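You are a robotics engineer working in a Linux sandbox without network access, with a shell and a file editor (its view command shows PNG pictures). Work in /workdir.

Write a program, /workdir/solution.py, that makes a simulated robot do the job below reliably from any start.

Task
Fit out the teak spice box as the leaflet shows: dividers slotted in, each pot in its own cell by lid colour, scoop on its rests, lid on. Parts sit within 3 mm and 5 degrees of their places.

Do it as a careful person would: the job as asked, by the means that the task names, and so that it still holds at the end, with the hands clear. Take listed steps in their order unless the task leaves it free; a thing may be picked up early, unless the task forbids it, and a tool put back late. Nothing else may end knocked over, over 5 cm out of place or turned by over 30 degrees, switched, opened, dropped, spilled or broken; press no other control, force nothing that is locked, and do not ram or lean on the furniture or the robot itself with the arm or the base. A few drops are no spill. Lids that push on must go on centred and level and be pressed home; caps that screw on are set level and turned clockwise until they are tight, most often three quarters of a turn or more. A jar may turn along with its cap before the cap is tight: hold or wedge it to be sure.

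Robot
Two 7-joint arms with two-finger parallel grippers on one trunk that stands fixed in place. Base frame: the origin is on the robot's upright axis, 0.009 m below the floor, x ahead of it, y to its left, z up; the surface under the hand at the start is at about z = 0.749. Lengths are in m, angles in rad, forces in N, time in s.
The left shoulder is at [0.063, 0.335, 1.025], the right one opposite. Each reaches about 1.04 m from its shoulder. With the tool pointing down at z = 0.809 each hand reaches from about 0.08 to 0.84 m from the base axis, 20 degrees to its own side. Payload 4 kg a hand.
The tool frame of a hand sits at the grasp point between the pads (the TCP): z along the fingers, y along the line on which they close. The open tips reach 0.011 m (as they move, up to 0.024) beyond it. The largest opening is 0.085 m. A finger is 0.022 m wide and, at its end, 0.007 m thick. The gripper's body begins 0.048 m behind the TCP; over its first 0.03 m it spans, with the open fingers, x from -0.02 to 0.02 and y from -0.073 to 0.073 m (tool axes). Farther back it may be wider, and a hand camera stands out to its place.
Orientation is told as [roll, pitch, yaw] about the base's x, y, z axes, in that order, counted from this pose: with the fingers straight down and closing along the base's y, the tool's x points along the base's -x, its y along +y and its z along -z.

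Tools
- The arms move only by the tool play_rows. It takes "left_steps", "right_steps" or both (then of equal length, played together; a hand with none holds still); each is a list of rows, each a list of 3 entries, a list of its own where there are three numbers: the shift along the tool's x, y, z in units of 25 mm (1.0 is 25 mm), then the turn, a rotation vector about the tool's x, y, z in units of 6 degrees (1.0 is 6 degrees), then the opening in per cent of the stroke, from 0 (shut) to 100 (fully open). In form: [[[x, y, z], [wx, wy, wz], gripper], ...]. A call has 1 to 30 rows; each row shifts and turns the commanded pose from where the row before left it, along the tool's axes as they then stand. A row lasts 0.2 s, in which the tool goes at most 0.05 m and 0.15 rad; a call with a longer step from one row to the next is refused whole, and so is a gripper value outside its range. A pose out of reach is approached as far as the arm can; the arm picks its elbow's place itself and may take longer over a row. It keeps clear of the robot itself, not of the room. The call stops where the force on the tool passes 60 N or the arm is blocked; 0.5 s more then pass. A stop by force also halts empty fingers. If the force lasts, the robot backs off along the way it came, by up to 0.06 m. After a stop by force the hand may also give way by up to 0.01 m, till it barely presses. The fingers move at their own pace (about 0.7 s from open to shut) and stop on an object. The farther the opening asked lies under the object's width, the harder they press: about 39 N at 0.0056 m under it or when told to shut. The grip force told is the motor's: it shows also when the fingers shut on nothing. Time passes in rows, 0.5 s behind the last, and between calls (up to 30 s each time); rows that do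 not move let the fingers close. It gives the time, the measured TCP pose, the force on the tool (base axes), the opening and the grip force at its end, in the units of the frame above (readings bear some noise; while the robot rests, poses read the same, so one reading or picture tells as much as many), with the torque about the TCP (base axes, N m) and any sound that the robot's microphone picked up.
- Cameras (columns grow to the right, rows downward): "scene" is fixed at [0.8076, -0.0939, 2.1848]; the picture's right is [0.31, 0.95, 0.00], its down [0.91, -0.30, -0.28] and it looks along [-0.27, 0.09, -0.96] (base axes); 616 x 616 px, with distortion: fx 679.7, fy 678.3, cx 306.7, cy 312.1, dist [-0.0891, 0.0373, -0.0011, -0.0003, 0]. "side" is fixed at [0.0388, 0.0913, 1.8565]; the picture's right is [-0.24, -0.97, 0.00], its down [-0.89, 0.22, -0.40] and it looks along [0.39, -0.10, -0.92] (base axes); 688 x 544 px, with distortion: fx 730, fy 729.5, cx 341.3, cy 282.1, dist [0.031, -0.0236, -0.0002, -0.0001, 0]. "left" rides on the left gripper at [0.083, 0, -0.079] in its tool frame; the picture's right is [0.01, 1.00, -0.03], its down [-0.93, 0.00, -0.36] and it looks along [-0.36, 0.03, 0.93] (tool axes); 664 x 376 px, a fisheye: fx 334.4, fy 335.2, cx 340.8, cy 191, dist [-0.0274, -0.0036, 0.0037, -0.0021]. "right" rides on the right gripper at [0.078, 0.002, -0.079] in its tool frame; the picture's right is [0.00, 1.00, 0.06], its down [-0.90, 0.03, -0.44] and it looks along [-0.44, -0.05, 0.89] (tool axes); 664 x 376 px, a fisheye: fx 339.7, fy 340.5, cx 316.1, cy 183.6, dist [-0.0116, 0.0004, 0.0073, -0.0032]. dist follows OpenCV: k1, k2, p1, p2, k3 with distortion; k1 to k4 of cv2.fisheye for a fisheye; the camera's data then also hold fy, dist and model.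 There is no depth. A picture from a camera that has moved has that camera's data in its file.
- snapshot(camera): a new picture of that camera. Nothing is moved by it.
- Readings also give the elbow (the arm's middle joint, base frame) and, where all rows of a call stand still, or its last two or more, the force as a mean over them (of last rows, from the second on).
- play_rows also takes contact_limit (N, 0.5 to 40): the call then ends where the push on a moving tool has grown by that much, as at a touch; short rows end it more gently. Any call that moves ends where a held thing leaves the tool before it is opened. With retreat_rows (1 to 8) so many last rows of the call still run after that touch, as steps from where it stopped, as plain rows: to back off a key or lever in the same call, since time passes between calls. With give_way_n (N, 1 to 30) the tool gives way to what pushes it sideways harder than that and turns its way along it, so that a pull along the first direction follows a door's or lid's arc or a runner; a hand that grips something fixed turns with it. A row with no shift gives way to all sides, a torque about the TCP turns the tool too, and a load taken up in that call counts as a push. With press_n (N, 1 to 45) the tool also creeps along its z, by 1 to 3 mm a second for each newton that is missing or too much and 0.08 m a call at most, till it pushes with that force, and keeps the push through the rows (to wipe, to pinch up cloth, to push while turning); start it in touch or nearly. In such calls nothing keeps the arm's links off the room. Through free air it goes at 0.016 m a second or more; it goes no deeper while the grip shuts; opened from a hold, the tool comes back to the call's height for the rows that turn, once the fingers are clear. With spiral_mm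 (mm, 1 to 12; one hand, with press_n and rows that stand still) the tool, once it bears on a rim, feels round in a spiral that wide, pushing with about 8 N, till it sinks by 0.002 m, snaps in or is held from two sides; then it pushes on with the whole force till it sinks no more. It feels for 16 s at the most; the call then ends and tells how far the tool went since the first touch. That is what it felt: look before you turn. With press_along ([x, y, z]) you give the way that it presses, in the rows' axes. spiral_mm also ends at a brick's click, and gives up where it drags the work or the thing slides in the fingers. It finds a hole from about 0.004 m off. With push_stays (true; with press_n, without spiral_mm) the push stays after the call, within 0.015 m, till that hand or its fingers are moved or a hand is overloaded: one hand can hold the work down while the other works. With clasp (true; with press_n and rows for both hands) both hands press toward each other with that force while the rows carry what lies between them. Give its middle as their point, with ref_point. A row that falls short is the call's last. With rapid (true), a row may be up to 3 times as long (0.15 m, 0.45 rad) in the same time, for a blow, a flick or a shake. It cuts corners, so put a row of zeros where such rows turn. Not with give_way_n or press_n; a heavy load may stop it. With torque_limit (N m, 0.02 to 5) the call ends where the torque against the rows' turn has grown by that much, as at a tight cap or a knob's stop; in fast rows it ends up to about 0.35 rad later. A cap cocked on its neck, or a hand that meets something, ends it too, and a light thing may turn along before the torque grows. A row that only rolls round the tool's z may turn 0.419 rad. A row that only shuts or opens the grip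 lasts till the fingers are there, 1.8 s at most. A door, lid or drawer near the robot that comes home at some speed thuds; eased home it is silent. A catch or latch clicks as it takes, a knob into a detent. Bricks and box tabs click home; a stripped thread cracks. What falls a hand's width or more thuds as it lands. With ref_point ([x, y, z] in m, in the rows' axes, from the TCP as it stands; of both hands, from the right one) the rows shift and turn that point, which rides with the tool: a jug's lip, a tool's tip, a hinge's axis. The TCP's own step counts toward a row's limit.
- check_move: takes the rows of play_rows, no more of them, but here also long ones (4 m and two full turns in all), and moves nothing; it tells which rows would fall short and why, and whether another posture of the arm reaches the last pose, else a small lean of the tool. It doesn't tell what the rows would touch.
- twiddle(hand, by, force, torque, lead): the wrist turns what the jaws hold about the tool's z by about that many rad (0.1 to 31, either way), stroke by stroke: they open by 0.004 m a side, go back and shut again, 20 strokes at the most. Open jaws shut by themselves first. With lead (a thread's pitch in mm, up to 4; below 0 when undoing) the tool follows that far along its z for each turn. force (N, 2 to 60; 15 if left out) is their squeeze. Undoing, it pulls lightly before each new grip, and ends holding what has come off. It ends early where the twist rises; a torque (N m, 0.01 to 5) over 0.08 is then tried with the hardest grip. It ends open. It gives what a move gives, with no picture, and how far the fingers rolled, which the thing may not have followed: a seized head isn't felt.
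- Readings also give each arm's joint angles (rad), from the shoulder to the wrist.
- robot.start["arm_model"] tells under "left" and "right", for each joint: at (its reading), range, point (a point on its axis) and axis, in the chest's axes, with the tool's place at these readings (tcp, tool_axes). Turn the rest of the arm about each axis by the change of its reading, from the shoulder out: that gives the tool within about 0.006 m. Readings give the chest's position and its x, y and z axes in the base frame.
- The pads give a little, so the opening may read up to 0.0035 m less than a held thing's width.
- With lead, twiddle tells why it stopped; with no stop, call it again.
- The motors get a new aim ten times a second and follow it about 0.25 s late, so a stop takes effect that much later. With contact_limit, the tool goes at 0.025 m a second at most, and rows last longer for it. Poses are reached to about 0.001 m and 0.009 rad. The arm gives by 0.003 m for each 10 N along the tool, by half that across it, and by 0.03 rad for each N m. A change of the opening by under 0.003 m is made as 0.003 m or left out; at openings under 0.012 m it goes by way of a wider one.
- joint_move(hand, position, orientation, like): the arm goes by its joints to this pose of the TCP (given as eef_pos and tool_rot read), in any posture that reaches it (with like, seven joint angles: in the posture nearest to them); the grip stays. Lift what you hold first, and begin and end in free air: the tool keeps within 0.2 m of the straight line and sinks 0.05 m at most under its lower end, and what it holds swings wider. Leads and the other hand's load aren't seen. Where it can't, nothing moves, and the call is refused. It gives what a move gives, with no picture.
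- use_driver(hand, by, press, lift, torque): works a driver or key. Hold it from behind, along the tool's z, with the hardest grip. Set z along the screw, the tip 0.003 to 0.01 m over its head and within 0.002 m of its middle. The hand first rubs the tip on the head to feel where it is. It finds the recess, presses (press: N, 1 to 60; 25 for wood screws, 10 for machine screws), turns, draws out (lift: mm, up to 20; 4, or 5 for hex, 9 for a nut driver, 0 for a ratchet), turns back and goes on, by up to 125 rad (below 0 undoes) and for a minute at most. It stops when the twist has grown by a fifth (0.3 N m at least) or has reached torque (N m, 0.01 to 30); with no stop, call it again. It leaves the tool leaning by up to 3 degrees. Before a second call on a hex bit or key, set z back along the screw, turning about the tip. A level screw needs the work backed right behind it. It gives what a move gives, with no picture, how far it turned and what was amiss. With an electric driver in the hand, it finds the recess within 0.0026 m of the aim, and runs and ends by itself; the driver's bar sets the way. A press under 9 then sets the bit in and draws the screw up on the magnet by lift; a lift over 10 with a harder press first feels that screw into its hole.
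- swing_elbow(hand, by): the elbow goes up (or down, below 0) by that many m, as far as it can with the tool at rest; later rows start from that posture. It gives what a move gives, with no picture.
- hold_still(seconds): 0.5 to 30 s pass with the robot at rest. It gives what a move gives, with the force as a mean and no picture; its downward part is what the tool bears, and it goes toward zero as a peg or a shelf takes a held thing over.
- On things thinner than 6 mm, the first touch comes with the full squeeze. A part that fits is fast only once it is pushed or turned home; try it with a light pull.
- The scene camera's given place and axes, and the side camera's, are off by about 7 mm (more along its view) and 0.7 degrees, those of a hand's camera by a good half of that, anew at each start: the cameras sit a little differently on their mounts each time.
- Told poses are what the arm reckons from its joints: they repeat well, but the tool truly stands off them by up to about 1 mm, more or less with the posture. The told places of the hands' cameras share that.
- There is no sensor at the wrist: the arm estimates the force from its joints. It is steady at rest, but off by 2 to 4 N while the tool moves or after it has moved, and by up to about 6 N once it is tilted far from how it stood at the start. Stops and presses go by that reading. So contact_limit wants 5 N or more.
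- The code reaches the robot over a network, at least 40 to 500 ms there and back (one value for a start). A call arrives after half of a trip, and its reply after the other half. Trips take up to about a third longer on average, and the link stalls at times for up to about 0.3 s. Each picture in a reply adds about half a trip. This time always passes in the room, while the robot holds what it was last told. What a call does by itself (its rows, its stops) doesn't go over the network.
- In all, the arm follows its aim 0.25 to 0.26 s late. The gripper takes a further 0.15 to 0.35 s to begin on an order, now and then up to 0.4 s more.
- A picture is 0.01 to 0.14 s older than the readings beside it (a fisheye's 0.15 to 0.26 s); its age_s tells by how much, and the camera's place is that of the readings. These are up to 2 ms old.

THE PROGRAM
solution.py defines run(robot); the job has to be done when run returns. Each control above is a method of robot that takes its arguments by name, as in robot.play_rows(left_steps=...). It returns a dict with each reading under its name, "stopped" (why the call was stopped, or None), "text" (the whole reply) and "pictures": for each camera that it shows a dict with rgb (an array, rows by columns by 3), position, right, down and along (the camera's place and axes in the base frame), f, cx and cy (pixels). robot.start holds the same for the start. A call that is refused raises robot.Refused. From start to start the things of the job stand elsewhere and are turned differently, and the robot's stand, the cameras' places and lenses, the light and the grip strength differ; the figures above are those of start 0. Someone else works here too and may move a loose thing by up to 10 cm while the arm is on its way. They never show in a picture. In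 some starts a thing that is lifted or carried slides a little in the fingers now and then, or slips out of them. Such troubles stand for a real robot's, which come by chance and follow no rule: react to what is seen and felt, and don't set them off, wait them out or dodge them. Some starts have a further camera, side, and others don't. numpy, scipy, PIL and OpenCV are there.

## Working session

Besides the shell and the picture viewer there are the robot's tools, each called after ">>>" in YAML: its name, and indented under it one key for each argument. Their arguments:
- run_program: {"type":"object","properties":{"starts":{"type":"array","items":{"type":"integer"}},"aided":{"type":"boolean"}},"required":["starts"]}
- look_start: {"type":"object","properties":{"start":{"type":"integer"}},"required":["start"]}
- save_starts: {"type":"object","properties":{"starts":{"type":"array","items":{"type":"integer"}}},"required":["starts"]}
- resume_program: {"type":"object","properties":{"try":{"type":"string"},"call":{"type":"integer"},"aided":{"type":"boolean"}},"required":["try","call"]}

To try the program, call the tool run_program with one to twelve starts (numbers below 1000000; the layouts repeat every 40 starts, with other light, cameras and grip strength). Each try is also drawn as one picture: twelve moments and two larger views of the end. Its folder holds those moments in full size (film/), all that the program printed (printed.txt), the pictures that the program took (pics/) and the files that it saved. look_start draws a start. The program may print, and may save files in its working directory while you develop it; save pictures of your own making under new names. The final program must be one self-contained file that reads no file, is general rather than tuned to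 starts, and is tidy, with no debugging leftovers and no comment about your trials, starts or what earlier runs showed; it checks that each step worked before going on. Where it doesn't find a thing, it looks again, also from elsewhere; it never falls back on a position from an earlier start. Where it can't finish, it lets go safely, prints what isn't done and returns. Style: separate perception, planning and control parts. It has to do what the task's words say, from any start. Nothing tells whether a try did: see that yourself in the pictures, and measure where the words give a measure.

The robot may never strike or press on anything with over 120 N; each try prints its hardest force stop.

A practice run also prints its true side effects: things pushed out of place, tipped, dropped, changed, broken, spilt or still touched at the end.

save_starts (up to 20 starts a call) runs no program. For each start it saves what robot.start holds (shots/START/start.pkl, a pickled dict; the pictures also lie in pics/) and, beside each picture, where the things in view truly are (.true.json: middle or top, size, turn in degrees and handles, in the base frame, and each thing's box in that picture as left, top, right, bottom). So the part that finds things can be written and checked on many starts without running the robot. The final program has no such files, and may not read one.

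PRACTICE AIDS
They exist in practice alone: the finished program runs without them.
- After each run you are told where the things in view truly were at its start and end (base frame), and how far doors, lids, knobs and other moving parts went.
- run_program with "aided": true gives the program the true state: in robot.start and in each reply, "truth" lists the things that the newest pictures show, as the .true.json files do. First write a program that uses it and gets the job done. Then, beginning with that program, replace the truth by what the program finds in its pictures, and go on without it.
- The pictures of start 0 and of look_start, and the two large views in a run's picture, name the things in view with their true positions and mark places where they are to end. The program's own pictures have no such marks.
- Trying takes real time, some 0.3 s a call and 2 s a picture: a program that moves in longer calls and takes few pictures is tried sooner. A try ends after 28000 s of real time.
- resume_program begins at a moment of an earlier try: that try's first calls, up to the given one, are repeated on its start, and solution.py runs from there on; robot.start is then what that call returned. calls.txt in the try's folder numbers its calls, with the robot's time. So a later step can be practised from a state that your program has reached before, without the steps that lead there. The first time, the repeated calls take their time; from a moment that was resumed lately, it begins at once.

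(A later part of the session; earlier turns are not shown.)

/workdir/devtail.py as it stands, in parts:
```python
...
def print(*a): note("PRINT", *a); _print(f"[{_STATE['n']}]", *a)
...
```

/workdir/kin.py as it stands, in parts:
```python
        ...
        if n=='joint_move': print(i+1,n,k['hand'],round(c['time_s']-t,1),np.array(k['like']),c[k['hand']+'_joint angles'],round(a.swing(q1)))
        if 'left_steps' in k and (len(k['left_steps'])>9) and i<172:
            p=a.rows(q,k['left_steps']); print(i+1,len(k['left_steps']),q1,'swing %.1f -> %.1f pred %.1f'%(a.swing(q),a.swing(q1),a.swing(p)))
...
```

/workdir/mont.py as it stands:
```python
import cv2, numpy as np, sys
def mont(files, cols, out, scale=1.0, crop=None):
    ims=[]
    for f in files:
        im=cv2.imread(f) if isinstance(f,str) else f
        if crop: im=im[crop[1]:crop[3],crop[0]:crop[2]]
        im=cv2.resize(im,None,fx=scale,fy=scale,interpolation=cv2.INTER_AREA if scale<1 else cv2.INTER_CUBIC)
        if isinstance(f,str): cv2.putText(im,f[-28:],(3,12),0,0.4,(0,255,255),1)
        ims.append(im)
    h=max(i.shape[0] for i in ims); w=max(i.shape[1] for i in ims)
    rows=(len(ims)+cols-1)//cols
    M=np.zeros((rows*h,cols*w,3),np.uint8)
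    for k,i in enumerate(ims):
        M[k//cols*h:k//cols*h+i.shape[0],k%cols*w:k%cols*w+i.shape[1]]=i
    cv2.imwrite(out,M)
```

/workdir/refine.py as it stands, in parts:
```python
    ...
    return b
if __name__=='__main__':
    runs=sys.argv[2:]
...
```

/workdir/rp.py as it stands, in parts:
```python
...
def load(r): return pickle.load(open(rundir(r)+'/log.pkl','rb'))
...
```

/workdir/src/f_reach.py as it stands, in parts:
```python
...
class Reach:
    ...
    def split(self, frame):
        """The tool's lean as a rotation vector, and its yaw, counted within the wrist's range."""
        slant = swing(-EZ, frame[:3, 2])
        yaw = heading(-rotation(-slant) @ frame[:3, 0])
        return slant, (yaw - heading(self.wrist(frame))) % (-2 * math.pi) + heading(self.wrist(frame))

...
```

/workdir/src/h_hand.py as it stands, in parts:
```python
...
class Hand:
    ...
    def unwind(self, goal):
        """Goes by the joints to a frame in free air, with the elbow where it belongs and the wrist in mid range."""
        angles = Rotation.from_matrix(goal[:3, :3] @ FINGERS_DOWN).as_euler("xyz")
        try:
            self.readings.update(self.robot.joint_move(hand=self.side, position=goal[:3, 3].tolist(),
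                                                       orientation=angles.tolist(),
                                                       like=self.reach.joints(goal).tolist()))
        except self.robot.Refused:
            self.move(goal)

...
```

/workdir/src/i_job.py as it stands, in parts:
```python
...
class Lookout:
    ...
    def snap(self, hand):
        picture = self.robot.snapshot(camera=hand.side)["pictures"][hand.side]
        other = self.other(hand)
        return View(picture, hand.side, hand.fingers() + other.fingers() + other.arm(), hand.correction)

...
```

```bash
cd /workdir && cat devtail.py rp.py ed.py; ls runs
```

```text
# ---- development only
import pickle, time, traceback
_run, _LOG, _OUT, _STATE = run, [], [], {"n": 0, "t": 0}
np.set_printoptions(precision=2, suppress=True, linewidth=200)
def note(*a): _OUT.append(f"[{_STATE['n']} {_STATE['t']:.0f}s] " + " ".join(str(x) for x in a))
_print = print
def print(*a): note("PRINT", *a); _print(f"[{_STATE['n']}]", *a)
def _d(a, b): return difference(a, b) / np.r_[[MM] * 3, [DEG] * 3]
class _Rec:
    def __init__(self, robot): self.robot, self.start, self.Refused = robot, robot.start, robot.Refused
    def __getattr__(self, name):
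        def call(**kw):
            _STATE["n"] += 1
            try: r = getattr(self.robot, name)(**kw)
            except self.Refused as e:
                _LOG.append((name, kw, str(e))); note("REFUSED", name, e); raise
            c = dict(r); c["pictures"] = {k: {**p, "rgb": cv2.imencode(".png", np.asarray(p["rgb"]))[1]} for k, p in (r.get("pictures") or {}).items()} if not _STATE.get("replay") else {}
            _LOG.append((name, kw, c)); _STATE["t"] = r.get("time_s", _STATE["t"])
            if r.get("stopped"): note("STOP", r["stopped"][:150], [(s, r[s + "_force"]) for s in ("left", "right") if s + "_steps" in kw])
            if "left_elbow" in r: _STATE["elbow"] = max(_STATE.get("elbow", (0, 0)), (r["left_elbow"][1] * (_STATE["n"] > 6), _STATE["n"]))
            for k in r:
                if "sound" in k or "heard" in k: note("SOUND", r[k])
            return r
        return call
def _wrap(owner, name, after):
    f = getattr(owner, name) if not isinstance(owner, dict) else owner[name]
    def g(*a, **k):
        pre = after(*a, **k); next(pre); r = None
        try:
            r = f(*a, **k); return r
        finally:
            try: pre.send(r)
            except StopIteration: pass
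    if isinstance(owner, dict): owner[name] = g
    else: setattr(owner, name, g)
_FITS = []
def _a(things, views, plays, others=(), reach=12):
    f0 = things[0].frame; m = yield
    _STATE["fit"] = f"{things[0].shape.kind} sup {m.support(things[0]):.2f} " + " ".join(f"{m.support(things[0], v):.2f}/{len(m.found(things[0], v))}" for v in views)
    _FITS.append((_STATE["n"], replace(things[0]), views, [replace(o) for o in others], m.support(things[0]))) if _STATE.get("keep") else None
    if _STATE.get("loud"): note("   fit", _STATE["fit"], "moved", _d(things[0].frame, f0))
_wrap(globals(), "fit", _a)
def _a(box, views):
    r = yield
    note("calibrate", box.frame[:3, 3] / MM, round(heading(box.frame[:3, 0]) / DEG, 2), round(box.scale, 4), _STATE["fit"], r and {k: _d(v, pose()) for k, v in r.items()})
_wrap(globals(), "calibrate", _a)
def _a(colours):
    r = yield
    if len(colours) == 12: note("colours", *r[0], round(r[1]))
_wrap(globals(), "name_colours", _a)
def _a(self, views):
    r = yield
    note("leaflet", r, _STATE["fit"])
_wrap(Scene, "find_leaflet", _a)
def _a(self, thing, views, *a):
    f0 = thing.frame; r = yield
    note("track", thing.label, r, _STATE["fit"], "moved", _d(thing.frame, f0))
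_wrap(Scene, "track", _a)
def _a(self, part, views):
    r = yield
    if r[0] > 0.8 * SURE[part.shape]: part.sup = _STATE["fit"]
_wrap(Scene, "_examine", _a)
def _a(self, part, views):
    yield
    note("add", part.sup, part.middle / MM, "lean", round(lean(part.frame) / DEG, 1), "yaw", round(heading(part.frame[:3, 0]) / DEG, 1), part.colour)
_wrap(Scene, "_add", _a)
def _a(self, *a, **k):
    _STATE["loud"] = 1; yield
    _STATE["loud"] = 0
_wrap(Handling, "measure", _a)
def _a(self):
    t = self.transfer; s = self.hand.reach.split
    note("take", t.side, f"cost {t.cost:.2f} = {t.take.cost:.2f}+{t.put.cost:.2f} gaps {t.take.gap / MM} {t.put.gap / MM} yaw {s(t.take.frame)[1] / DEG:.0f} {s(t.put.frame)[1] / DEG:.0f} tilt {length(s(t.take.frame)[0]) / DEG:.0f} {length(s(t.put.frame)[0]) / DEG:.0f} hold", inverse(self.in_hand)[:3, 3] / MM)
    yield
    note("  width", round(self.hand.width / MM, 1), "of", round(self.width / MM, 1), "err", _d(self.hand.frame, t.take.frame))
_wrap(Handling, "take", _a)
def _a(self, place):
    yield
    note("  inserted", _d(self.hand.frame, self.seat(place)), "force", self.hand.readings[self.hand.side + "_force"], "width", round(self.hand.width / MM, 1))
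_wrap(Handling, "insert", _a)
def _a(self, *goals, **k):
    r = yield
    e = separation(self.frame, goals[-1])
    if not r and (e[0] > 0.0045 or e[1] > 0.02): note("  SHORT", self.side, _d(self.frame, goals[-1]), goals[-1][:3, 3], np.array(self.readings[self.side + "_joint angles"]))
_wrap(Hand, "move", _a)
def _a(self, place):
    note("=====", place.title); yield
    p = self.part_at(place)
    note("  RESULT", place.title, p and _d(p.frame, nearest_twin(place.frame(self.scene.box), p)))
    if _STATE.get("until") == place.title: raise Mishap("dev stop")
_wrap(Job, "fill", _a)
def run(robot):
    t0, c0 = time.time(), time.process_time()
    try: _run(_Rec(robot))
    except Exception: print(traceback.format_exc()[-900:])
    if not _STATE.get("replay"):
        print("real", round(time.time() - t0), "cpu", round(time.process_time() - c0), "elbow", _STATE.get("elbow"))
        pickle.dump((dict(robot.start), _LOG), open("log.pkl", "wb")); open("notes.txt", "w").write("\n".join(_OUT) + "\n")
import os,sys,pickle,glob,types
os.environ.setdefault('OMP_NUM_THREADS','1'); os.environ.setdefault('OPENBLAS_NUM_THREADS','1')
import numpy as np, cv2
from mont import mont
def rundir(r): return r if os.path.isdir(r) else glob.glob('/workdir/runs/*'+r.replace('/','_start'))[0]
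def load(r): return pickle.load(open(rundir(r)+'/log.pkl','rb'))
class End(BaseException): pass
class Fake:
    class Refused(Exception): pass
    def __init__(s,r,until=10**9): s.start,s.log=load(r); s.i=0; s.until=until
    def __getattr__(s,name):
        def call(**kw):
            if s.i>=min(len(s.log),s.until): raise End('end')
            n,k,c=s.log[s.i]; s.i+=1
            if n!=name or set(k)!=set(kw) or k.get('camera')!=kw.get('camera'): raise End(f'diverged at {s.i}: {name} vs {n}')
            if isinstance(c,str): raise s.Refused(c)
            return {**c,'pictures':{k:{**p,'rgb':cv2.imdecode(p['rgb'],1)} for k,p in c['pictures'].items()}}
        return call
def module(src):
    M=types.ModuleType('sol'); sys.modules['sol']=M; exec(compile(open(src).read(),src,'exec'),M.__dict__); M._print=lambda *a:None; return M
def replay(r,until=10**9,src=None,hook=None):
    M=module(src or rundir(r)+'/solution.py'); M._STATE.update(replay=1,keep=1)
    init=M.Job.__init__
    def keep(self,robot): init(self,robot); M.job=self
    M.Job.__init__=keep
    if hook: hook(M)
    try: M.run(Fake(r,until))
    except End as e:
        if str(e)!='end': print(e)
    return M
def draw(M,view,things,others=(),z=2,col=(0,255,0),crop=None):
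    im=cv2.resize(view.rgb[...,::-1].astype(np.uint8),None,fx=z,fy=z,interpolation=cv2.INTER_CUBIC); pts=[]
    for t in things:
        P,E=M.visible_edges(t,view,M.solids_of(o for o in {*things,*others} if o is not t))
        A,B=[((view.pixels(P+g*E)*z+(z-1)/2)*16).astype(int) for g in(.5,-.5)]; pts+=list(A/16)
        for a,b in zip(A,B): cv2.line(im,tuple(map(int,a)),tuple(map(int,b)),col,1,cv2.LINE_AA,4)
    if crop:
        c=(np.min(pts,0)+np.max(pts,0))/2 if pts else view.pixels(things[0].middle)*z
        im=cv2.getRectSubPix(im,crop,tuple(map(float,np.round(c))))
    return im
def show(M,sel,out='v/a.png',z=3,crop=(640,480),cols=None):
    ims=[]
    for n,kind in sel:
        n,t,V,O,s=[f for f in M._FITS if f[0]==n and kind in f[1].shape.kind][-1]
        for v in V:
            im=draw(M,v,[t],O,z,crop=crop); cv2.putText(im,f'{n} {v.camera}',(3,12),0,.45,(0,255,255)); ims.append(im)
    mont(ims,cols or 2,out)
import glob
def sub(part,*pairs):
    p=glob.glob(f'/workdir/src/{part}_*.py')[0] if len(part)==1 else '/workdir/'+part; s=open(p).read()
    for a,b in zip(pairs[::2],pairs[1::2]):
        if isinstance(a,tuple):
            assert s.count(a[0])==1,(part,a[0],s.count(a[0])); i=s.index(a[0]); j=s.index(a[1],i+1) if a[1] else len(s); s=s[:i]+b+s[j:]
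        else:
            assert s.count(a)==1,(part,a,s.count(a)); s=s.replace(a,b)
    open(p,'w').write(s)
003_start0
005_start0
006_start1
006_start2
006_start26
006_start29
007_start0
008_start0
008_start1
008_start2
009_start0
009_start1
009_start2
009_start26
009_start3
009_start39
009_start4
009_start5
```

```bash
cd /workdir && grep -n "" runs/009_start0/notes.txt | cut -c1-220 | sed -n 50,130p
```

```text
50:[98 262s] ===== left short divider
51:[101 278s] track  True short divider sup 0.75 0.75/53 moved [ 0.26  0.02  0.05  0.08 -0.48  0.04]
52:[101 278s] take right cost 4.72 = 4.58+0.06 gaps 2.5 6.0 yaw -95 -184 tilt 10 10 hold [ 0.   3.2 37.3]
53:[105 295s]   width 4.8 of 4.8 err [0.06 0.48 0.04 0.15 0.18 0.28]
54:[110 304s]    fit box sup 0.72 0.74/73 0.70/128 moved [ 0.56 -0.61 -0.05  0.03 -0.03  0.02]
55:[110 304s]    fit short divider sup 0.79 0.75/27 0.76/34 moved [ 0.37  0.09  0.08 -0.18  0.32  0.38]
56:[114 312s]    fit box sup 0.74 0.73/51 0.73/117 moved [-0.13  0.02  0.24  0.02  0.    0.  ]
57:[114 312s]    fit short divider sup 0.82 0.78/23 0.74/14 moved [-0.48 -0.05 -0.08 -0.26  0.38 -0.11]
58:[114 312s]   inserted [-0.04  0.11 -0.32 -0.33  0.3   0.28] force [0.6, -0.4, 4.1] width 4.8
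59:[119 318s] track  True short divider sup 0.82 0.80/34 0.76/32 moved [-0.29  0.42 -1.46  0.52 -0.15 -0.03]
60:[119 318s]   RESULT left short divider [-0.54  0.3  -1.77  0.19  0.15  0.25]
61:[119 318s] ===== back long divider
62:[127 345s] track  True long divider sup 0.81 0.81/66 moved [-0.06 -0.57 -1.43  0.09 -0.24 -0.13]
63:[127 345s] take left cost 0.60 = 0.20+0.10 gaps 9.0 6.0 yaw -98 -274 tilt 0 0 hold [-0.   21.93 36.28]
64:[131 358s]   width 4.8 of 4.8 err [-0.24 -1.06  0.91 -0.26  0.13 -0.16]
65:[137 370s]    fit box sup 0.75 0.72/98 0.76/126 moved [-0.95  1.18 -0.    0.05  0.03 -0.04]
66:[137 370s]    fit long divider sup 0.83 0.74/16 0.82/54 moved [ 0.03  1.    0.05 -0.25 -0.11  0.13]
67:[141 378s]    fit box sup 0.78 0.77/75 0.77/135 moved [-0.02 -0.02  0.17  0.04  0.05 -0.01]
68:[141 378s]    fit long divider sup 0.86 0.74/14 0.84/23 moved [-0.01  0.41 -0.24  0.14 -0.45  0.02]
69:[141 378s]   inserted [ 0.5   0.57 -0.49 -0.06 -0.47  0.13] force [-0.8, -0.1, 4.2] width 4.8
70:[146 384s] track  True long divider sup 0.82 0.72/51 0.88/48 moved [ 0.04 -0.9   1.45  0.06 -0.15 -0.07]
71:[146 384s]   RESULT back long divider [ 0.8  -0.37  0.94 -0.   -0.62  0.06]
72:[146 384s] ===== front long divider
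73:[148 391s] track  True long divider sup 0.71 0.71/66 moved [ 0.06 -0.32 -0.93 -0.08 -0.66 -0.12]
74:[148 391s] take left cost 1.19 = 0.44+0.13 gaps 9.0 6.0 yaw -278 -275 tilt 20 20 hold [  0.   -28.22  37.55]
75:[152 405s]   width 4.8 of 4.8 err [ 0.03  0.42  0.68 -0.42 -0.32 -0.16]
76:[154 412s]   SHORT left [-80.57 144.71  -1.16   0.04  -0.38  -1.32] [ 0.51 -0.06  0.87] [ 1.28  0.81  0.89  1.61 -0.3   1.13  1.3 ]
77:[155 417s]   SHORT left [-73.3  131.59  25.02   0.42   0.23  -1.06] [ 0.51 -0.06  0.84] [ 0.24  0.96 -1.04  1.51  0.95  1.52  0.22]
78:[157 417s]    fit box sup 0.74 0.68/47 0.75/112 moved [ 2.09 -0.38 -0.71  0.    0.01  0.11]
79:[157 417s]    fit long divider sup 0.67 0.71/26 0.52/17 moved [-0.25 -0.81 -0.22  0.01 -0.13  0.14]
80:[158 419s]   SHORT left [-75.9  130.38  25.5    0.42   0.08  -1.09] [ 0.52 -0.06  0.84] [ 0.24  0.96 -1.04  1.51  0.95  1.52  0.22]
81:[160 419s]    fit box sup 0.73 0.67/48 0.74/112 moved [0.1  0.01 0.03 0.01 0.   0.01]
82:[160 419s]    fit long divider sup 0.69 0.70/26 0.57/17 moved [0.14 0.83 0.02 0.11 0.06 0.06]
83:[161 421s]   SHORT left [-75.81 131.14  25.44   0.52   0.14  -1.04] [ 0.52 -0.06  0.84] [ 0.24  0.96 -1.04  1.51  0.95  1.52  0.22]
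84:[163 421s]    fit box sup 0.75 0.68/49 0.77/112 moved [-0.01 -0.02  0.03  0.01  0.   -0.  ]
85:[163 421s]    fit long divider sup 0.70 0.71/26 0.59/17 moved [ 0.02 -0.03  0.25  0.   -0.04  0.  ]
86:[164 423s]   SHORT left [-75.81 131.13  25.66   0.52   0.1   -1.03] [ 0.52 -0.06  0.84] [ 0.24  0.96 -1.04  1.51  0.95  1.52  0.22]
87:[166 423s]    fit box sup 0.74 0.68/49 0.76/112 moved [ 0.    0.02 -0.03  0.01 -0.    0.01]
88:[166 423s]    fit long divider sup 0.69 0.70/26 0.57/16 moved [ 0.02 -0.07 -1.09 -0.73  0.03 -0.01]
89:[167 425s]   SHORT left [-75.78 131.53  24.96  -0.22   0.12  -1.05] [ 0.52 -0.06  0.84] [ 0.24  0.96 -1.04  1.51  0.95  1.52  0.22]
90:[169 427s]   SHORT left [-75.78 131.53  24.96  -0.22   0.12  -1.05] [ 0.52 -0.06  0.84] [ 0.24  0.96 -1.04  1.51  0.95  1.52  0.22]
91:[171 427s]    fit box sup 0.74 0.67/49 0.76/112 moved [-0.   -0.01 -0.    0.   -0.   -0.01]
92:[171 427s]    fit long divider sup 0.69 0.69/26 0.58/17 moved [-0.02  0.1   0.98  0.78 -0.04  0.01]
93:[172 429s]   SHORT left [-75.81 131.12  25.56   0.56   0.08  -1.02] [ 0.52 -0.06  0.84] [ 0.24  0.96 -1.04  1.51  0.95  1.52  0.22]
94:[174 429s]    fit box sup 0.75 0.69/49 0.76/112 moved [ 0.01 -0.    0.    0.    0.01  0.  ]
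95:[174 429s]    fit long divider sup 0.71 0.72/26 0.59/16 moved [ 0.02 -0.09 -0.84 -0.72  0.05 -0.01]
96:[175 431s]   SHORT left [-75.79 131.52  25.07  -0.16   0.12  -1.04] [ 0.52 -0.06  0.84] [ 0.24  0.96 -1.04  1.51  0.95  1.52  0.22]
97:[177 431s]    fit box sup 0.74 0.68/49 0.75/112 moved [-0.03 -0.   -0.    0.    0.   -0.  ]
98:[177 431s]    fit long divider sup 0.69 0.70/26 0.55/16 moved [-0.03 -0.   -0.41 -0.19  0.07  0.  ]
99:[178 433s]   SHORT left [-75.74 131.65  24.76  -0.35   0.19  -1.03] [ 0.52 -0.06  0.84] [ 0.24  0.96 -1.04  1.51  0.95  1.52  0.22]
100:[180 433s]    fit box sup 0.75 0.68/49 0.76/112 moved [ 0.01  0.01 -0.01  0.    0.    0.  ]
101:[180 433s]    fit long divider sup 0.70 0.71/26 0.58/16 moved [ 0.04  0.01  0.17  0.13 -0.07 -0.01]
102:[181 436s]   SHORT left [-75.77 131.56  24.86  -0.22   0.12  -0.98] [ 0.52 -0.06  0.84] [ 0.24  0.96 -1.04  1.51  0.95  1.52  0.22]
103:[183 438s]   SHORT left [-75.77 131.56  24.86  -0.22   0.12  -1.03] [ 0.52 -0.06  0.84] [ 0.24  0.96 -1.04  1.51  0.95  1.52  0.22]
104:[185 438s]    fit box sup 0.75 0.67/49 0.76/112 moved [ 0.   -0.01 -0.    0.   -0.    0.  ]
105:[185 438s]    fit long divider sup 0.70 0.71/26 0.57/16 moved [-0.02  0.05  0.37  0.32 -0.01  0.01]
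106:[186 440s]   SHORT left [-75.79 131.4   25.08   0.09   0.11  -1.03] [ 0.52 -0.06  0.84] [ 0.24  0.96 -1.04  1.51  0.95  1.52  0.22]
107:[188 440s]    fit box sup 0.75 0.67/49 0.76/112 moved [ 0.    0.01  0.    0.    0.   -0.  ]
108:[188 440s]    fit long divider sup 0.69 0.70/26 0.57/16 moved [ 0.01  0.03  0.29  0.17 -0.01 -0.  ]
109:[189 442s]   SHORT left [-75.79 131.31  25.28   0.26   0.1   -1.03] [ 0.52 -0.06  0.84] [ 0.24  0.96 -1.04  1.51  0.95  1.52  0.22]
110:[191 442s]    fit box sup 0.74 0.68/49 0.75/112 moved [ 0.03  0.02 -0.01  0.    0.    0.01]
111:[191 442s]    fit long divider sup 0.69 0.72/26 0.55/16 moved [-0.02 -0.03  0.32  0.11  0.01  0.  ]
112:[192 444s]   SHORT left [-75.83 131.19  25.56   0.37   0.11  -1.04] [ 0.52 -0.06  0.84] [ 0.24  0.96 -1.04  1.51  0.95  1.52  0.22]
113:[194 444s]    fit box sup 0.75 0.67/49 0.76/112 moved [-0.01 -0.01  0.    0.   -0.   -0.01]
114:[194 444s]    fit long divider sup 0.70 0.70/26 0.58/16 moved [ 0.02 -0.05 -1.09 -0.68  0.04 -0.01]
115:[195 446s]   SHORT left [-75.77 131.61  24.8   -0.32   0.15  -1.04] [ 0.52 -0.06  0.84] [ 0.24  0.96 -1.04  1.51  0.95  1.52  0.22]
116:[196 447s]   inserted [-75.77 131.61  66.12  -0.32   0.15  -1.04] force [-0.8, 0.3, 0.2] width 4.8
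117:[196 447s] PRINT front long divider: it does not go in
118:[198 450s]   SHORT right [-318.43  253.6  -260.98   92.02   13.62 -139.4 ] [ 0.73 -0.38  1.31] [0.58 0.1  0.   1.78 0.06 1.06 2.81]
119:[200 458s] STOP stopped in row 15 (left hand): the force on the tool changed by as much as was asked; the commanded pose now lies on the row's line, as far along as t [('left', [0.3, -1.4, 1.2])]
120:[218 504s] track  True box sup 0.76 0.00/0 0.76/86 0.69/20 0.70/53 moved [-0.99  0.14  0.75 -0.   -0.   -0.19]
121:[218 504s] track yellow True pot sup 0.76 0.78/65 0.75/38 0.00/0 0.67/65 moved [ 0.75  0.15  0.85  0.5  -0.17  0.01]
122:[218 504s] track orange True pot sup 0.77 0.77/52 0.75/63 0.00/0 0.71/66 moved [ 0.67  0.64  0.49  0.77 -0.13  0.  ]
123:[218 504s] track grey True pot sup 0.78 0.00/0 0.76/65 0.00/0 0.75/68 moved [ 0.05  0.16  1.18 -0.21  0.26  0.  ]
124:[218 504s] track pink True pot sup 0.68 0.71/66 0.73/65 0.00/0 0.54/60 moved [ 0.42 -0.23  0.47  0.63 -0.06 -0.  ]
125:[218 504s] track teal True pot sup 0.75 0.30/2 0.68/67 0.76/43 0.75/67 moved [ 1.11 -0.62  0.94 -0.83 -0.2   0.  ]
126:[218 504s] track green True pot sup 0.76 0.00/0 0.75/67 0.00/0 0.75/68 moved [-0.02  0.64  1.75 -0.22 -0.07  0.  ]
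127:[218 504s] track  False long divider sup 0.49 0.38/66 0.43/66 0.58/66 0.50/68 moved [0. 0. 0. 0. 0. 0.]
128:[218 504s] track  True scoop sup 0.66 0.62/28 0.67/29 0.49/12 0.58/29 moved [-0.02 -0.04 -1.24  0.56 -0.17 -0.11]
129:[218 504s] add long divider sup 0.76 0.63/66 0.72/68 0.81/88 0.77/72 [334.36 325.49 768.17] lean 97.2 yaw 173.0 None
130:[218 504s] PRINT front long divider: there is no way to take it
```

```bash
cd /workdir && python - <<'E'
from rp import *
s,L=load('009/0')
for i in (153,154):
    print(L[i][0], L[i][2]['text'][:1500]); print()
E
for s in 2 3 26; do echo == $s; grep -E "SHORT|STOP|PRINT|=====|take " runs/009_start$s/notes.txt | cut -c1-200 | awk '!/SHORT/ || c++<4' | head -30; done
```

```text
play_rows time_s: 411.5
left_eef_pos: [0.434, 0.0878, 0.8667]
left_tool_rot: [-0.005, -0.353, 1.471]
left_force: [-0.8, 0.2, 0.8]
left_moment: [-0.19, 0.06, -0.22]
left_width: 0.0048
left_grasp_force: 36.0
left_joint angles: [1.281, 0.805, 0.888, 1.614, -0.302, 1.126, 1.299]
left_elbow: [0.155, 0.0389, 1.3131]
left hand out of reach, approached as far as the arm can: row 15 (row 15: the arm would meet the other arm; short by 0.013 m and 0.0 rad)
right_eef_pos: [0.3832, -0.1035, 1.0269]
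right_tool_rot: [-0.003, -0.157, 0.524]
right_force: [-1.2, -1.3, -0.1]
right_moment: [0.26, -0.11, 0.2]
right_width: 0.0848
right_grasp_force: 0.0
right_joint angles: [0.59, 0.126, -0.037, 1.803, 0.026, 1.059, 3.028]
right_elbow: [0.107, -0.305, 1.4419]
left joints allow a turn about the tool's z of: [2.967, -0.349]
chest position: [-0.0, -0.0001, 1.0248]
chest axes: [[1.0, 0.0, 0.0], [0.0, 1.0, 0.0], [0.0, 0.0, 1.0]]

play_rows time_s: 416.8
left_eef_pos: [0.4413, 0.0751, 0.8638]
left_tool_rot: [0.0, -0.352, 1.471]
left_force: [-1.7, -1.2, 0.4]
left_moment: [0.12, 0.04, 0.06]
left_width: 0.0048
left_grasp_force: 36.1
left_joint angles: [0.236, 0.962, -1.038, 1.513, 0.953, 1.522, 0.222]
left_elbow: [0.3941, 0.2588, 1.2701]
left hand out of reach, approached as far as the arm can: row 3 (row 3: the arm would meet the other arm; short by 0.015 m and 0.0 rad)
right_eef_pos: [0.3833, -0.1035, 1.0269]
right_tool_rot: [-0.001, -0.157, 0.524]
right_force: [-1.3, -1.2, -0.2]
right_moment: [0.25, -0.12, 0.2]
right_width: 0.0848
right_grasp_force: 0.0
right_joint angles: [0.588, 0.126, -0.037, 1.801, 0.026, 1.059, 3.028]
right_elbow: [0.107, -0.305, 1.4419]
left joints allow a turn about the tool's z of: [2.967, 0.0]
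chest position: [-0.0, -0.0001, 1.0248]
chest axes: [[1.0, 0.0, 0.0], [0.0, 1.0, 0.0], [0.0, 0.0, 1.0]]

== 2
[55 156s] ===== right short divider
[60 174s] take right cost 1.21 = 0.31+0.16 gaps 6.0 6.0 yaw -87 -183 tilt 30 30 hold [ 0.    9.21 38.21]
[78 215s] ===== middle short divider
[80 230s]   SHORT left [ 5.83 28.73  5.49 -1.08  0.37  4.7 ] [ 0.21 -0.3   0.89] [ 1.64  0.87  0.58  1.1  -0.33  1.22 -1.19]
[81 230s] take left cost 1.37 = 0.03+0.06 gaps 9.0 6.0 yaw -272 -183 tilt 10 10 hold [ 0.   3.2 38.5]
[93 270s] STOP stopped in row 21 (left hand): the force on the tool changed by as much as was asked; the commanded pose now lies on the row's line, as far along as t [('left', [0.0, 0.0, -0.1])]
[100 277s] ===== left short divider
[105 298s] take right cost 5.06 = 3.90+0.06 gaps 2.5 6.0 yaw -92 -183 tilt 10 10 hold [ 0.   51.44 43.53]
[123 342s] ===== back long divider
[129 366s] take left cost 0.92 = 0.17+0.12 gaps 9.0 6.0 yaw -273 -273 tilt 20 20 hold [ -0.   -30.42  38.75]
[135 387s]   SHORT left [-109.91  181.59    0.39   -0.02   -0.66   -0.01] [ 0.5  -0.03  0.87] [ 3.06 -1.11  1.64  1.87  1.12  1.73 -0.11]
[136 388s]   SHORT left [-107.95  180.61   30.89   -0.14   -0.35    0.16] [ 0.5  -0.03  0.84] [ 3.06 -1.13  1.63  1.86  1.13  1.74 -0.11]
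[139 390s]   SHORT left [-106.7   179.19   31.47    0.01   -0.05    0.69] [ 0.5  -0.03  0.84] [ 3.06 -1.13  1.64  1.85  1.13  1.74 -0.11]
[177 423s] PRINT back long divider: it does not go in
[185 452s] STOP stopped (left hand): the arm was blocked (forearm on something outside); the commanded pose is now the measured one []
[186 455s] STOP stopped in row 5 (left hand): the arm was blocked (upper arm on something outside); the commanded pose is now the measured one [('left', [-0.5, 1.4, -1.2])]
[187 457s] STOP stopped (left hand): the arm was blocked (upper arm on something outside); the commanded pose is now the measured one []
[190 462s] STOP stopped (left hand): the arm was blocked (forearm on something outside); the commanded pose is now the measured one []
[191 464s] STOP stopped in row 4 (left hand): the arm was blocked (upper arm on something outside); the commanded pose is now the measured one [('left', [-0.2, 0.5, -0.3])]
[192 467s] STOP stopped (left hand): the arm was blocked (forearm on something outside); the commanded pose is now the measured one []
[195 471s] STOP stopped (left hand): the arm was blocked (forearm on something outside); the commanded pose is now the measured one []
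[196 474s] STOP stopped in row 5 (left hand): the arm was blocked (upper arm on something outside); the commanded pose is now the measured one [('left', [-0.5, -0.5, -0.5])]
[197 476s] STOP stopped (left hand): the arm was blocked (upper arm on something outside); the commanded pose is now the measured one []
[200 480s] STOP stopped (left hand): the arm was blocked (upper arm on something outside); the commanded pose is now the measured one []
[201 483s] STOP stopped in row 5 (left hand): the arm was blocked (upper arm on something outside); the commanded pose is now the measured one [('left', [0.0, 0.8, -0.1])]
[202 486s] STOP stopped (left hand): the arm was blocked (forearm on something outside); the commanded pose is now the measured one []
[207 504s] STOP stopped (left hand): the arm was blocked (upper arm on something outside); the commanded pose is now the measured one []
[208 506s] STOP stopped in row 4 (left hand): the arm was blocked (upper arm on something outside); the commanded pose is now the measured one [('left', [-0.2, -0.6, -0.9])]
[209 509s] STOP stopped (left hand): the arm was blocked (forearm on something outside); the commanded pose is now the measured one []
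[211 510s] take left cost 0.92 = 0.17+0.12 gaps 9.0 6.0 yaw -273 -273 tilt 20 20 hold [ -0.   -30.42  38.75]
== 3
[61 142s] ===== right short divider
[64 154s] take right cost 0.60 = 0.32+0.04 gaps 6.0 6.0 yaw -93 -184 tilt 11 10 hold [ 0.   14.02 37.15]
[82 184s] ===== middle short divider
[84 190s] take right cost 1.02 = 0.22+0.09 gaps 9.0 6.0 yaw -93 -184 tilt 21 20 hold [ 0.   34.25 37.39]
[102 222s] ===== left short divider
[104 227s] take right cost 1.18 = 0.51+0.07 gaps 6.0 6.0 yaw -98 -184 tilt 1 0 hold [ -0.   -43.29  36.13]
[125 261s] ===== back long divider
[131 279s] take left cost 0.60 = 0.21+0.09 gaps 6.0 6.0 yaw -275 -274 tilt 1 0 hold [ -0.   -21.64  36.13]
[149 310s] ===== front long divider
[155 321s] take left cost 0.89 = 0.15+0.11 gaps 9.0 6.0 yaw -272 -274 tilt 20 20 hold [ -0.   -27.94  37.39]
[161 341s]   SHORT left [-93.68 186.32   0.72  -0.07  -0.29   0.66] [ 0.45 -0.05  0.86] [ 0.29  0.68 -0.77  1.88  0.72  1.18  0.19]
[162 342s]   SHORT left [-93.58 186.92  28.9   -0.11  -0.37   0.8 ] [ 0.45 -0.05  0.83] [ 0.28  0.68 -0.77  1.88  0.72  1.18  0.19]
[165 343s]   SHORT left [-94.68 187.5   30.07  -0.46  -0.45   0.57] [ 0.45 -0.05  0.83] [ 0.28  0.68 -0.77  1.88  0.72  1.18  0.19]
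[168 344s]   SHORT left [-94.81 187.    30.12  -0.39  -0.45   0.56] [ 0.45 -0.05  0.83] [ 0.28  0.68 -0.77  1.88  0.72  1.18  0.19]
[203 358s] PRINT front long divider: it does not go in
[227 420s] take left cost 0.89 = 0.15+0.11 gaps 9.0 6.0 yaw -272 -274 tilt 20 20 hold [ -0.   -27.94  37.39]
[275 453s] PRINT front long divider: it does not go in
[279 462s] STOP stopped in row 16 (left hand): the force on the tool changed by as much as was asked; the commanded pose now lies on the row's line, as far along as t [('left', [0.0, -1.5, 1.2])]
[296 497s] PRINT front long divider: there is no way to take it
[308 534s] PRINT front long divider: there is no way to take it
[322 565s] PRINT the front long divider could not be fitted
[323 571s] PRINT not done: front long divider, blue pot, red pot, black pot, yellow pot, orange pot, purple pot, white pot, green pot, grey pot, teal pot, pink pot, brown pot, scoop, lid
[323 571s] PRINT real 650 cpu 56 elbow (0.3631, 46)
== 26
[53 141s] ===== right short divider
[56 157s] take right cost 3.12 = 3.03+0.02 gaps 2.5 6.0 yaw -94 -167 tilt 10 10 hold [-0.   -3.2  36.72]
[74 193s] ===== middle short divider
[76 198s] take right cost 0.42 = 0.30+0.03 gaps 9.0 6.0 yaw -95 -167 tilt 10 10 hold [-0.   -3.2  36.72]
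[94 232s] ===== left short divider
[96 242s] take right cost 5.39 = 5.11+0.05 gaps 2.5 6.0 yaw -275 -167 tilt 10 10 hold [ 0.   13.62 36.72]
[114 282s] ===== back long divider
[120 300s] take left cost 2.00 = 0.55+0.41 gaps 9.0 6.0 yaw -91 -257 tilt 30 30 hold [ -0.   -30.06  36.43]
[130 328s] PRINT back long divider: the part or the box is not seen as expected
[135 351s] STOP stopped in row 18 (left hand): the force on the tool changed by as much as was asked; the commanded pose now lies on the row's line, as far along as t [('left', [2.3, -0.5, -1.0])]
[171 444s] take left cost 3.55 = 0.33+1.53 gaps 9.0 6.0 yaw -271 -85 tilt 40 40 hold [ -0.   -38.77  35.13]
[189 484s] STOP stopped in row 19 (left hand): the force on the tool changed by as much as was asked; the commanded pose now lies on the row's line, as far along as t [('left', [-0.6, 0.2, 0.6])]
[194 492s] STOP stopped in row 19 (left hand): the force on the tool changed by as much as was asked; the commanded pose now lies on the row's line, as far along as t [('left', [1.6, -1.6, 1.1])]
[199 501s] STOP stopped in row 19 (left hand): the force on the tool changed by as much as was asked; the commanded pose now lies on the row's line, as far along as t [('left', [-0.4, -1.1, 1.5])]
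[199 501s] PRINT back long divider: it does not go in
[204 524s] STOP stopped in row 9 (left hand): the force on the tool changed by as much as was asked; the commanded pose now lies on the row's line, as far along as th [('left', [1.0, 0.0, 2.0])]
[225 579s] take left cost 4.69 = 1.78+1.30 gaps 9.0 6.0 yaw -75 -264 tilt 40 40 hold [ -0.   -32.68  35.13]
[233 608s]   SHORT left [ 0.91 -3.13  6.13 -0.04 -0.33 -0.01] [ 0.76 -0.06  0.82] [ 0.23  1.29 -0.19  0.54 -0.52  1.09  1.4 ]
[235 608s] PRINT back long divider: the part or the box is not seen as expected
[239 629s]   SHORT left [-1.2   1.48 -4.23  0.27  0.33  0.09] [0.58 0.11 0.81] [ 0.84  1.34  0.85  0.68 -0.28  1.75 -2.19]
[256 667s] PRINT back long divider: there is no way to take it
[268 706s] PRINT the back long divider could not be fitted
[271 716s] PRINT not done: back long divider, front long divider, blue pot, red pot, black pot, yellow pot, orange pot, purple pot, white pot, green pot, grey pot, teal pot, pink pot, brown pot, scoop
[271 716s] PRINT real 783 cpu 75 elbow (0.352, 140)
```

```bash
cd /workdir && sed -n '/back long divider/,/PRINT/p' runs/009_start26/notes.txt | head -12 | cut -c1-200; python - <<'E'
from rp import *
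np.set_printoptions(precision=3,suppress=True,linewidth=200)
s,L=load('009/26')
for i in range(119,131):
    n,k,c=L[i]
    t=[l for l in c['text'].split('\n') if not l.split(':')[0].replace('play_rows ','').startswith(('left_','right_','chest','time_s'))]
    print(i+1,n,len(k.get('left_steps',[])),len(k.get('right_steps',[])),c.get('time_s'),c.get('left_eef_pos'),c.get('left_joint angles'),c.get('left_width'),t if n!='snapshot' else '')
    for o in c.get('truth',[]) or []:
        if 'box' in str(o.get('name','')).lower() and 'lid' not in o['name']: print('    ',{k:v for k,v in o.items() if k!='box'})
E
```

```text
[114 282s] ===== back long divider
[120 300s] track  True long divider sup 0.81 0.81/66 moved [-0.06  0.07  0.15 -0.06 -0.01  0.02]
[120 300s] take left cost 2.00 = 0.55+0.41 gaps 9.0 6.0 yaw -91 -257 tilt 30 30 hold [ -0.   -30.06  36.43]
[124 314s]   width 4.8 of 4.6 err [ 0.29 -0.1   0.54  0.4   0.02 -0.03]
[130 328s]    fit box sup 0.22 0.16/113 0.27/134 moved [-4.42 -0.39 -0.57  0.01 -0.01 -0.65]
[130 328s]    fit long divider sup 0.58 0.77/29 0.46/64 moved [ 0.94 -5.8   0.61 -3.85 -0.53  0.3 ]
[130 328s]    fit box sup 0.28 0.24/114 0.31/128 moved [-1.59  5.63 -0.12 -0.01  0.01 -5.38]
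[130 328s]    fit long divider sup 0.83 0.83/28 0.80/65 moved [  0.76  -4.46   5.73 -12.5   -3.17   0.02]
[130 328s]   inserted [ 0.09 -0.47 41.43  0.23  0.21 -0.26] force [0.4, -0.4, 2.6] width 4.8
[130 328s] PRINT back long divider: the part or the box is not seen as expected
[199 501s] PRINT back long divider: it does not go in
[204 524s] STOP stopped in row 9 (left hand): the force on the tool changed by as much as was asked; the commanded pose now lies on the row's line, as far along as th [('left', [1.0, 0.0, 2.0])]
120 snapshot 0 0 None None None None 
     {'name': 'teak spice box', 'centre': [0.718, -0.062, 0.755], 'size': [0.244, 0.218, 0.039], 'yaw': -77.0, 'tilt': 0, 'foot_top_z': [0.736, 0.775]}
121 play_rows 23 0 306.8 [0.5735, 0.21, 0.8498] [1.033, 1.152, 1.227, 1.347, -0.545, 1.276, -1.496] 0.0224 ["left joints allow a turn about the tool's z of: [5.411, -1.92]"]
     {'name': 'teak spice box', 'centre': [0.718, -0.062, 0.755], 'size': [0.244, 0.218, 0.039], 'yaw': -77.0, 'tilt': 0, 'foot_top_z': [0.736, 0.775]}
122 play_rows 5 0 308.6 [0.5743, 0.21, 0.8145] [1.03, 1.21, 1.21, 1.365, -0.592, 1.229, -1.496] 0.0224 ["left joints allow a turn about the tool's z of: [5.585, -1.745]"]
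     {'name': 'teak spice box', 'centre': [0.718, -0.062, 0.755], 'size': [0.244, 0.218, 0.039], 'yaw': -77.0, 'tilt': 0, 'foot_top_z': [0.736, 0.775]}
123 play_rows 13 0 311.9 [0.5745, 0.2096, 0.7799] [1.025, 1.264, 1.176, 1.368, -0.618, 1.183, -1.518] 0.0224 ["left joints allow a turn about the tool's z of: [5.585, -1.745]"]
     {'name': 'teak spice box', 'centre': [0.718, -0.062, 0.755], 'size': [0.244, 0.218, 0.039], 'yaw': -77.0, 'tilt': 0, 'foot_top_z': [0.736, 0.775]}
124 play_rows 2 0 314.0 [0.5746, 0.2096, 0.78] [1.025, 1.264, 1.176, 1.368, -0.618, 1.183, -1.517] 0.0048 ["left joints allow a turn about the tool's z of: [5.585, -1.745]"]
     {'name': 'teak spice box', 'centre': [0.718, -0.062, 0.755], 'size': [0.244, 0.218, 0.039], 'yaw': -77.0, 'tilt': 0, 'foot_top_z': [0.736, 0.775]}
125 play_rows 8 0 316.4 [0.5749, 0.2098, 0.7922] [1.026, 1.244, 1.185, 1.365, -0.604, 1.199, -1.513] 0.0048 ["left joints allow a turn about the tool's z of: [5.585, -1.745]"]
     {'name': 'teak spice box', 'centre': [0.718, -0.062, 0.755], 'size': [0.244, 0.218, 0.039], 'yaw': -77.0, 'tilt': 0, 'foot_top_z': [0.736, 0.775]}
126 play_rows 30 0 323.2 [0.7081, 0.0327, 0.8505] [0.487, 1.03, 0.412, 0.888, -0.632, 1.157, 0.579] 0.0044 ["left joints allow a turn about the tool's z of: [2.967, -3.84]"]
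     {'name': 'teak spice box', 'centre': [0.723, -0.093, 0.755], 'size': [0.244, 0.218, 0.039], 'yaw': -85.0, 'tilt': 0, 'foot_top_z': [0.736, 0.775]}
127 play_rows 9 0 325.7 [0.7503, -0.0242, 0.851] [0.342, 1.131, 0.147, 0.719, -0.667, 1.094, 1.295] 0.0044 ["left joints allow a turn about the tool's z of: [1.92, -4.363]"]
     {'name': 'teak spice box', 'centre': [0.723, -0.093, 0.755], 'size': [0.244, 0.218, 0.039], 'yaw': -85.0, 'tilt': 0, 'foot_top_z': [0.736, 0.775]}
128 play_rows 5 0 327.5 [0.7511, -0.0247, 0.8238] [0.349, 1.175, 0.175, 0.71, -0.707, 1.084, 1.328] 0.0048 ["left joints allow a turn about the tool's z of: [1.92, -4.538]"]
     {'name': 'teak spice box', 'centre': [0.723, -0.093, 0.755], 'size': [0.244, 0.218, 0.039], 'yaw': -85.0, 'tilt': 0, 'foot_top_z': [0.736, 0.775]}
129 snapshot 0 0 None None None None 
     {'name': 'teak spice box', 'centre': [0.723, -0.093, 0.755], 'size': [0.244, 0.218, 0.039], 'yaw': -85.0, 'tilt': 0, 'foot_top_z': [0.736, 0.775]}
130 snapshot 0 0 None None None None 
     {'name': 'teak spice box', 'centre': [0.723, -0.093, 0.755], 'size': [0.244, 0.218, 0.039], 'yaw': -85.0, 'tilt': 0, 'foot_top_z': [0.736, 0.775]}
131 play_rows 0 30 335.2 [0.751, -0.0241, 0.8232] [0.349, 1.175, 0.175, 0.71, -0.705, 1.084, 1.328] 0.0048 ["right joints allow a turn about the tool's z of: [3.665, -2.967]"]
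     {'name': 'teak spice box', 'centre': [0.723, -0.093, 0.755], 'size': [0.244, 0.218, 0.039], 'yaw': -85.0, 'tilt': 0, 'foot_top_z': [0.736, 0.775]}
```

```bash
cd /workdir && cat > tl.py <<'E'
"""python tl.py RUN from to [name-filter]: the calls with the truth"""
import sys
from rp import *
def extra(c): return [l[:170] for l in c['text'].split('\n') if not l.replace('play_rows ','').replace('joint_move ','').startswith(('left_','right_','chest','time_s','left joints','right joints'))]
if __name__=='__main__':
    s,L=load(sys.argv[1]); last={}
    for i in range(int(sys.argv[2])-1,min(int(sys.argv[3]),len(L))):
        n,k,c=L[i]
        if isinstance(c,str): print(i+1,n,c); continue
        side='left' if 'left_steps' in k else 'right' if 'right_steps' in k else k.get('hand') or k.get('camera')
        print(i+1,n[:5],side[0],len(k.get(side+'_steps',[])),*([c['time_s'],c[side+'_eef_pos'],c[side+'_width'],c[side+'_force'],extra(c)] if n!='snapshot' else []))
        for o in c.get('truth') or []:
            if len(sys.argv)>4 and any(f in o['name'] for f in sys.argv[4:]):
                v=(o.get('centre'),o.get('yaw'),o.get('tilt'))
                if last.get(o['name'])!=v: print('      ',o['name'],*v)
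                last[o['name']]=v
E
python tl.py 009/39 58 68 divider; grep -E "STOP|PRINT|=====|take |RESULT|inserted|SHORT" runs/009_start1/notes.txt | cut -c1-170 | sed -n '20,52p'; tail -qn1 runs/009_start*/notes.txt
```

```text
58 snaps r 0
       short divider [0.329, -0.427, 0.768] 87.0 0
       short divider [0.366, -0.429, 0.768] -81.0 0
       short divider [0.403, -0.431, 0.768] 87.0 0
       long divider [0.406, 0.235, 0.768] 88.0 0
       long divider [0.437, 0.22, 0.768] 85.0 0
59 play_ r 20 162.3 [0.3656, -0.429, 0.8604] 0.0228 [-1.3, -0.2, 1.1] []
       short divider [0.329, -0.427, 0.768] 87.0 0
       short divider [0.366, -0.429, 0.768] -81.0 0
       short divider [0.403, -0.431, 0.768] 87.0 0
       long divider [0.406, 0.235, 0.768] 88.0 0
       long divider [0.437, 0.22, 0.768] 85.0 0
60 play_ r 5 164.1 [0.3659, -0.4292, 0.8257] 0.0228 [-0.5, -0.7, 0.9] []
       short divider [0.329, -0.427, 0.768] 87.0 0
       short divider [0.366, -0.429, 0.768] -81.0 0
       short divider [0.403, -0.431, 0.768] 87.0 0
       long divider [0.406, 0.235, 0.768] 88.0 0
       long divider [0.437, 0.22, 0.768] 85.0 0
61 play_ r 13 167.6 [0.3658, -0.4292, 0.7905] 0.0228 [-1.0, -0.2, 1.7] []
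       short divider [0.329, -0.427, 0.768] 87.0 0
       short divider [0.366, -0.429, 0.768] -81.0 0
       short divider [0.403, -0.431, 0.768] 87.0 0
       long divider [0.406, 0.235, 0.768] 88.0 0
       long divider [0.437, 0.22, 0.768] 85.0 0
62 play_ r 2 169.3 [0.3661, -0.4294, 0.7907] 0.0051 [-0.8, 0.1, 1.2] []
       short divider [0.329, -0.427, 0.768] 87.0 0
       short divider [0.366, -0.429, 0.768] -81.0 0
       short divider [0.403, -0.431, 0.768] 87.0 0
       long divider [0.406, 0.235, 0.768] 88.0 0
       long divider [0.437, 0.22, 0.768] 85.0 0
63 play_ r 8 171.7 [0.3659, -0.429, 0.8029] 0.0051 [-0.2, 0.3, 0.8] []
       short divider [0.329, -0.427, 0.768] 87.0 0
       short divider [0.366, -0.429, 0.78] -81.0 0
       short divider [0.403, -0.431, 0.768] 87.0 0
       long divider [0.406, 0.235, 0.768] 88.0 0
       long divider [0.437, 0.22, 0.768] 85.0 0
64 play_ r 23 173.6 [0.3668, -0.43, 0.8647] 0.0 [-1.0, 1.2, 1.8] ['stopped in row 7 (right hand): the held thing left the tool; the commanded pose is now the measured one']
       short divider [0.328, -0.427, 0.768] 87.0 7
       short divider [0.344, -0.436, 0.763] -93.0 59
       short divider [0.403, -0.431, 0.768] 87.0 0
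       long divider [0.406, 0.235, 0.768] 88.0 0
       long divider [0.437, 0.22, 0.768] 85.0 0
65 play_ r 2 175.3 [0.3668, -0.43, 0.8647] 0.0228 [-1.0, 1.2, 2.2] []
       short divider [0.328, -0.427, 0.768] 87.0 7
       short divider [0.344, -0.436, 0.763] -93.0 59
       short divider [0.403, -0.431, 0.768] 87.0 0
       long divider [0.406, 0.235, 0.768] 88.0 0
       long divider [0.437, 0.22, 0.768] 85.0 0
66 play_ r 7 177.5 [0.3661, -0.4302, 0.8947] 0.0228 [-1.2, -0.6, 0.5] []
       short divider [0.328, -0.427, 0.768] 87.0 7
       short divider [0.344, -0.436, 0.763] -93.0 59
       short divider [0.403, -0.431, 0.768] 87.0 0
       long divider [0.406, 0.235, 0.768] 88.0 0
       long divider [0.437, 0.22, 0.768] 85.0 0
67 play_ r 4 179.1 [0.3666, -0.4295, 0.9352] 0.0228 [-0.1, 0.5, 1.6] []
       short divider [0.328, -0.427, 0.768] 87.0 7
       short divider [0.344, -0.436, 0.763] -93.0 59
       short divider [0.403, -0.431, 0.768] 87.0 0
       long divider [0.406, 0.235, 0.768] 88.0 0
       long divider [0.437, 0.22, 0.768] 85.0 0
68 play_ l 26 185.0 [0.728, 0.2928, 1.3073] 0.0853 [-0.3, 1.3, 1.1] []
       short divider [0.328, -0.427, 0.768] 87.0 7
       short divider [0.344, -0.436, 0.763] -93.0 59
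       short divider [0.403, -0.431, 0.768] 87.0 0
       long divider [0.406, 0.235, 0.768] 88.0 0
       long divider [0.437, 0.22, 0.768] 85.0 0
[160 439s]   inserted [-0.36  1.62  0.1  -0.02 -0.04 -0.04] force [3.7, -1.1, 3.4] width 5.3
[165 446s]   RESULT front long divider [-0.84  1.59 -2.01 -0.08  0.33 -0.01]
[165 446s] ===== blue pot
[171 466s] take left cost 1.76 = 0.22+0.24 gaps 9.0 6.0 yaw -195 -211 tilt 39 40 hold [-10.36   2.78  69.3 ]
[185 499s]   inserted [ 1.22 -1.23  0.41 -0.51 -0.19 -0.  ] force [1.5, 1.9, 2.8] width 40.4
[190 505s] PRINT blue pot: it does not sit in its place
[203 536s]   RESULT blue pot [ 1.47 -1.71 -0.34  0.02 -0.34  0.  ]
[203 536s] ===== red pot
[206 544s] take left cost 1.01 = 0.14+0.13 gaps 9.0 6.0 yaw -165 -211 tilt 30 30 hold [-8.06 -2.16 70.43]
[217 575s]   inserted [-0.18 -0.65  1.25  0.   -0.11  0.  ] force [1.5, 0.0, 3.6] width 40.4
[222 581s] PRINT red pot: it does not sit in its place
[235 612s]   RESULT red pot [-0.17 -0.38 -0.13 -0.02 -0.13  0.  ]
[235 612s] ===== black pot
[238 621s] take left cost 0.95 = 0.05+0.57 gaps 9.0 6.0 yaw -165 -211 tilt 18 20 hold [-5.51 -1.48 70.84]
[252 651s] STOP stopped in row 15 (left hand): the force on the tool changed by as much as was asked; the commanded pose now lies on the row's line, as far along as t [('
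[257 660s] STOP stopped in row 14 (left hand): the force on the tool changed by as much as was asked; the commanded pose now lies on the row's line, as far along as t [('
[262 669s] STOP stopped in row 15 (left hand): the force on the tool changed by as much as was asked; the commanded pose now lies on the row's line, as far along as t [('
[262 669s]   inserted [-0.93  0.08 29.58 -0.08 -0.11 -0.  ] force [-0.1, 0.2, -0.6] width 40.0
[262 669s] PRINT black pot: it does not go in
[269 694s] STOP stopped in row 9 (left hand): the arm was blocked; the commanded pose is now the measured one [('left', [1.0, 1.7, -1.1])]
[283 725s] take left cost 0.98 = 0.05+0.60 gaps 9.0 6.0 yaw -165 -211 tilt 18 20 hold [-5.51 -1.48 70.84]
[297 755s] STOP stopped in row 14 (left hand): the force on the tool changed by as much as was asked; the commanded pose now lies on the row's line, as far along as t [('
[302 764s] STOP stopped in row 14 (left hand): the force on the tool changed by as much as was asked; the commanded pose now lies on the row's line, as far along as t [('
[307 773s] STOP stopped in row 14 (left hand): the force on the tool changed by as much as was asked; the commanded pose now lies on the row's line, as far along as t [('
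[307 773s]   inserted [-1.12 -0.42 29.7   0.02 -0.04  0.  ] force [-1.1, 2.3, 0.6] width 39.6
[307 773s] PRINT black pot: it does not go in
[315 800s] STOP stopped in row 10 (left hand): the arm was blocked; the commanded pose is now the measured one [('left', [-0.2, 1.8, -0.5])]
[316 802s] STOP stopped (left hand): the arm was blocked; the commanded pose is now the measured one []
[331 835s] take left cost 0.98 = 0.06+0.60 gaps 9.0 6.0 yaw -165 -211 tilt 18 20 hold [-5.51 -1.48 70.84]
[345 865s] STOP stopped in row 14 (left hand): the force on the tool changed by as much as was asked; the commanded pose now lies on the row's line, as far along as t [('
[350 874s] STOP stopped in row 15 (left hand): the force on the tool changed by as much as was asked; the commanded pose now lies on the row's line, as far along as t [('
[355 883s] STOP stopped in row 15 (left hand): the force on the tool changed by as much as was asked; the commanded pose now lies on the row's line, as far along as t [('
[355 883s]   inserted [-1.19 -0.15 28.63 -0.24  0.13 -0.  ] force [0.6, 0.4, -1.5] width 39.6
[257 633s] PRINT real 630 cpu 71 elbow (0.4271, 205)
[427 1054s] PRINT real 1025 cpu 33 elbow (0.34, 273)
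[454 917s] PRINT real 932 cpu 63 elbow (0.5439, 350)
[271 716s] PRINT real 783 cpu 75 elbow (0.352, 140)
[323 571s] PRINT real 650 cpu 56 elbow (0.3631, 46)
[151 399s] PRINT real 403 cpu 46 elbow (0.3128, 48)
[448 1045s] PRINT real 978 cpu 43 elbow (0.3332, 326)
[451 916s] PRINT real 881 cpu 36 elbow (0.3389, 48)
```

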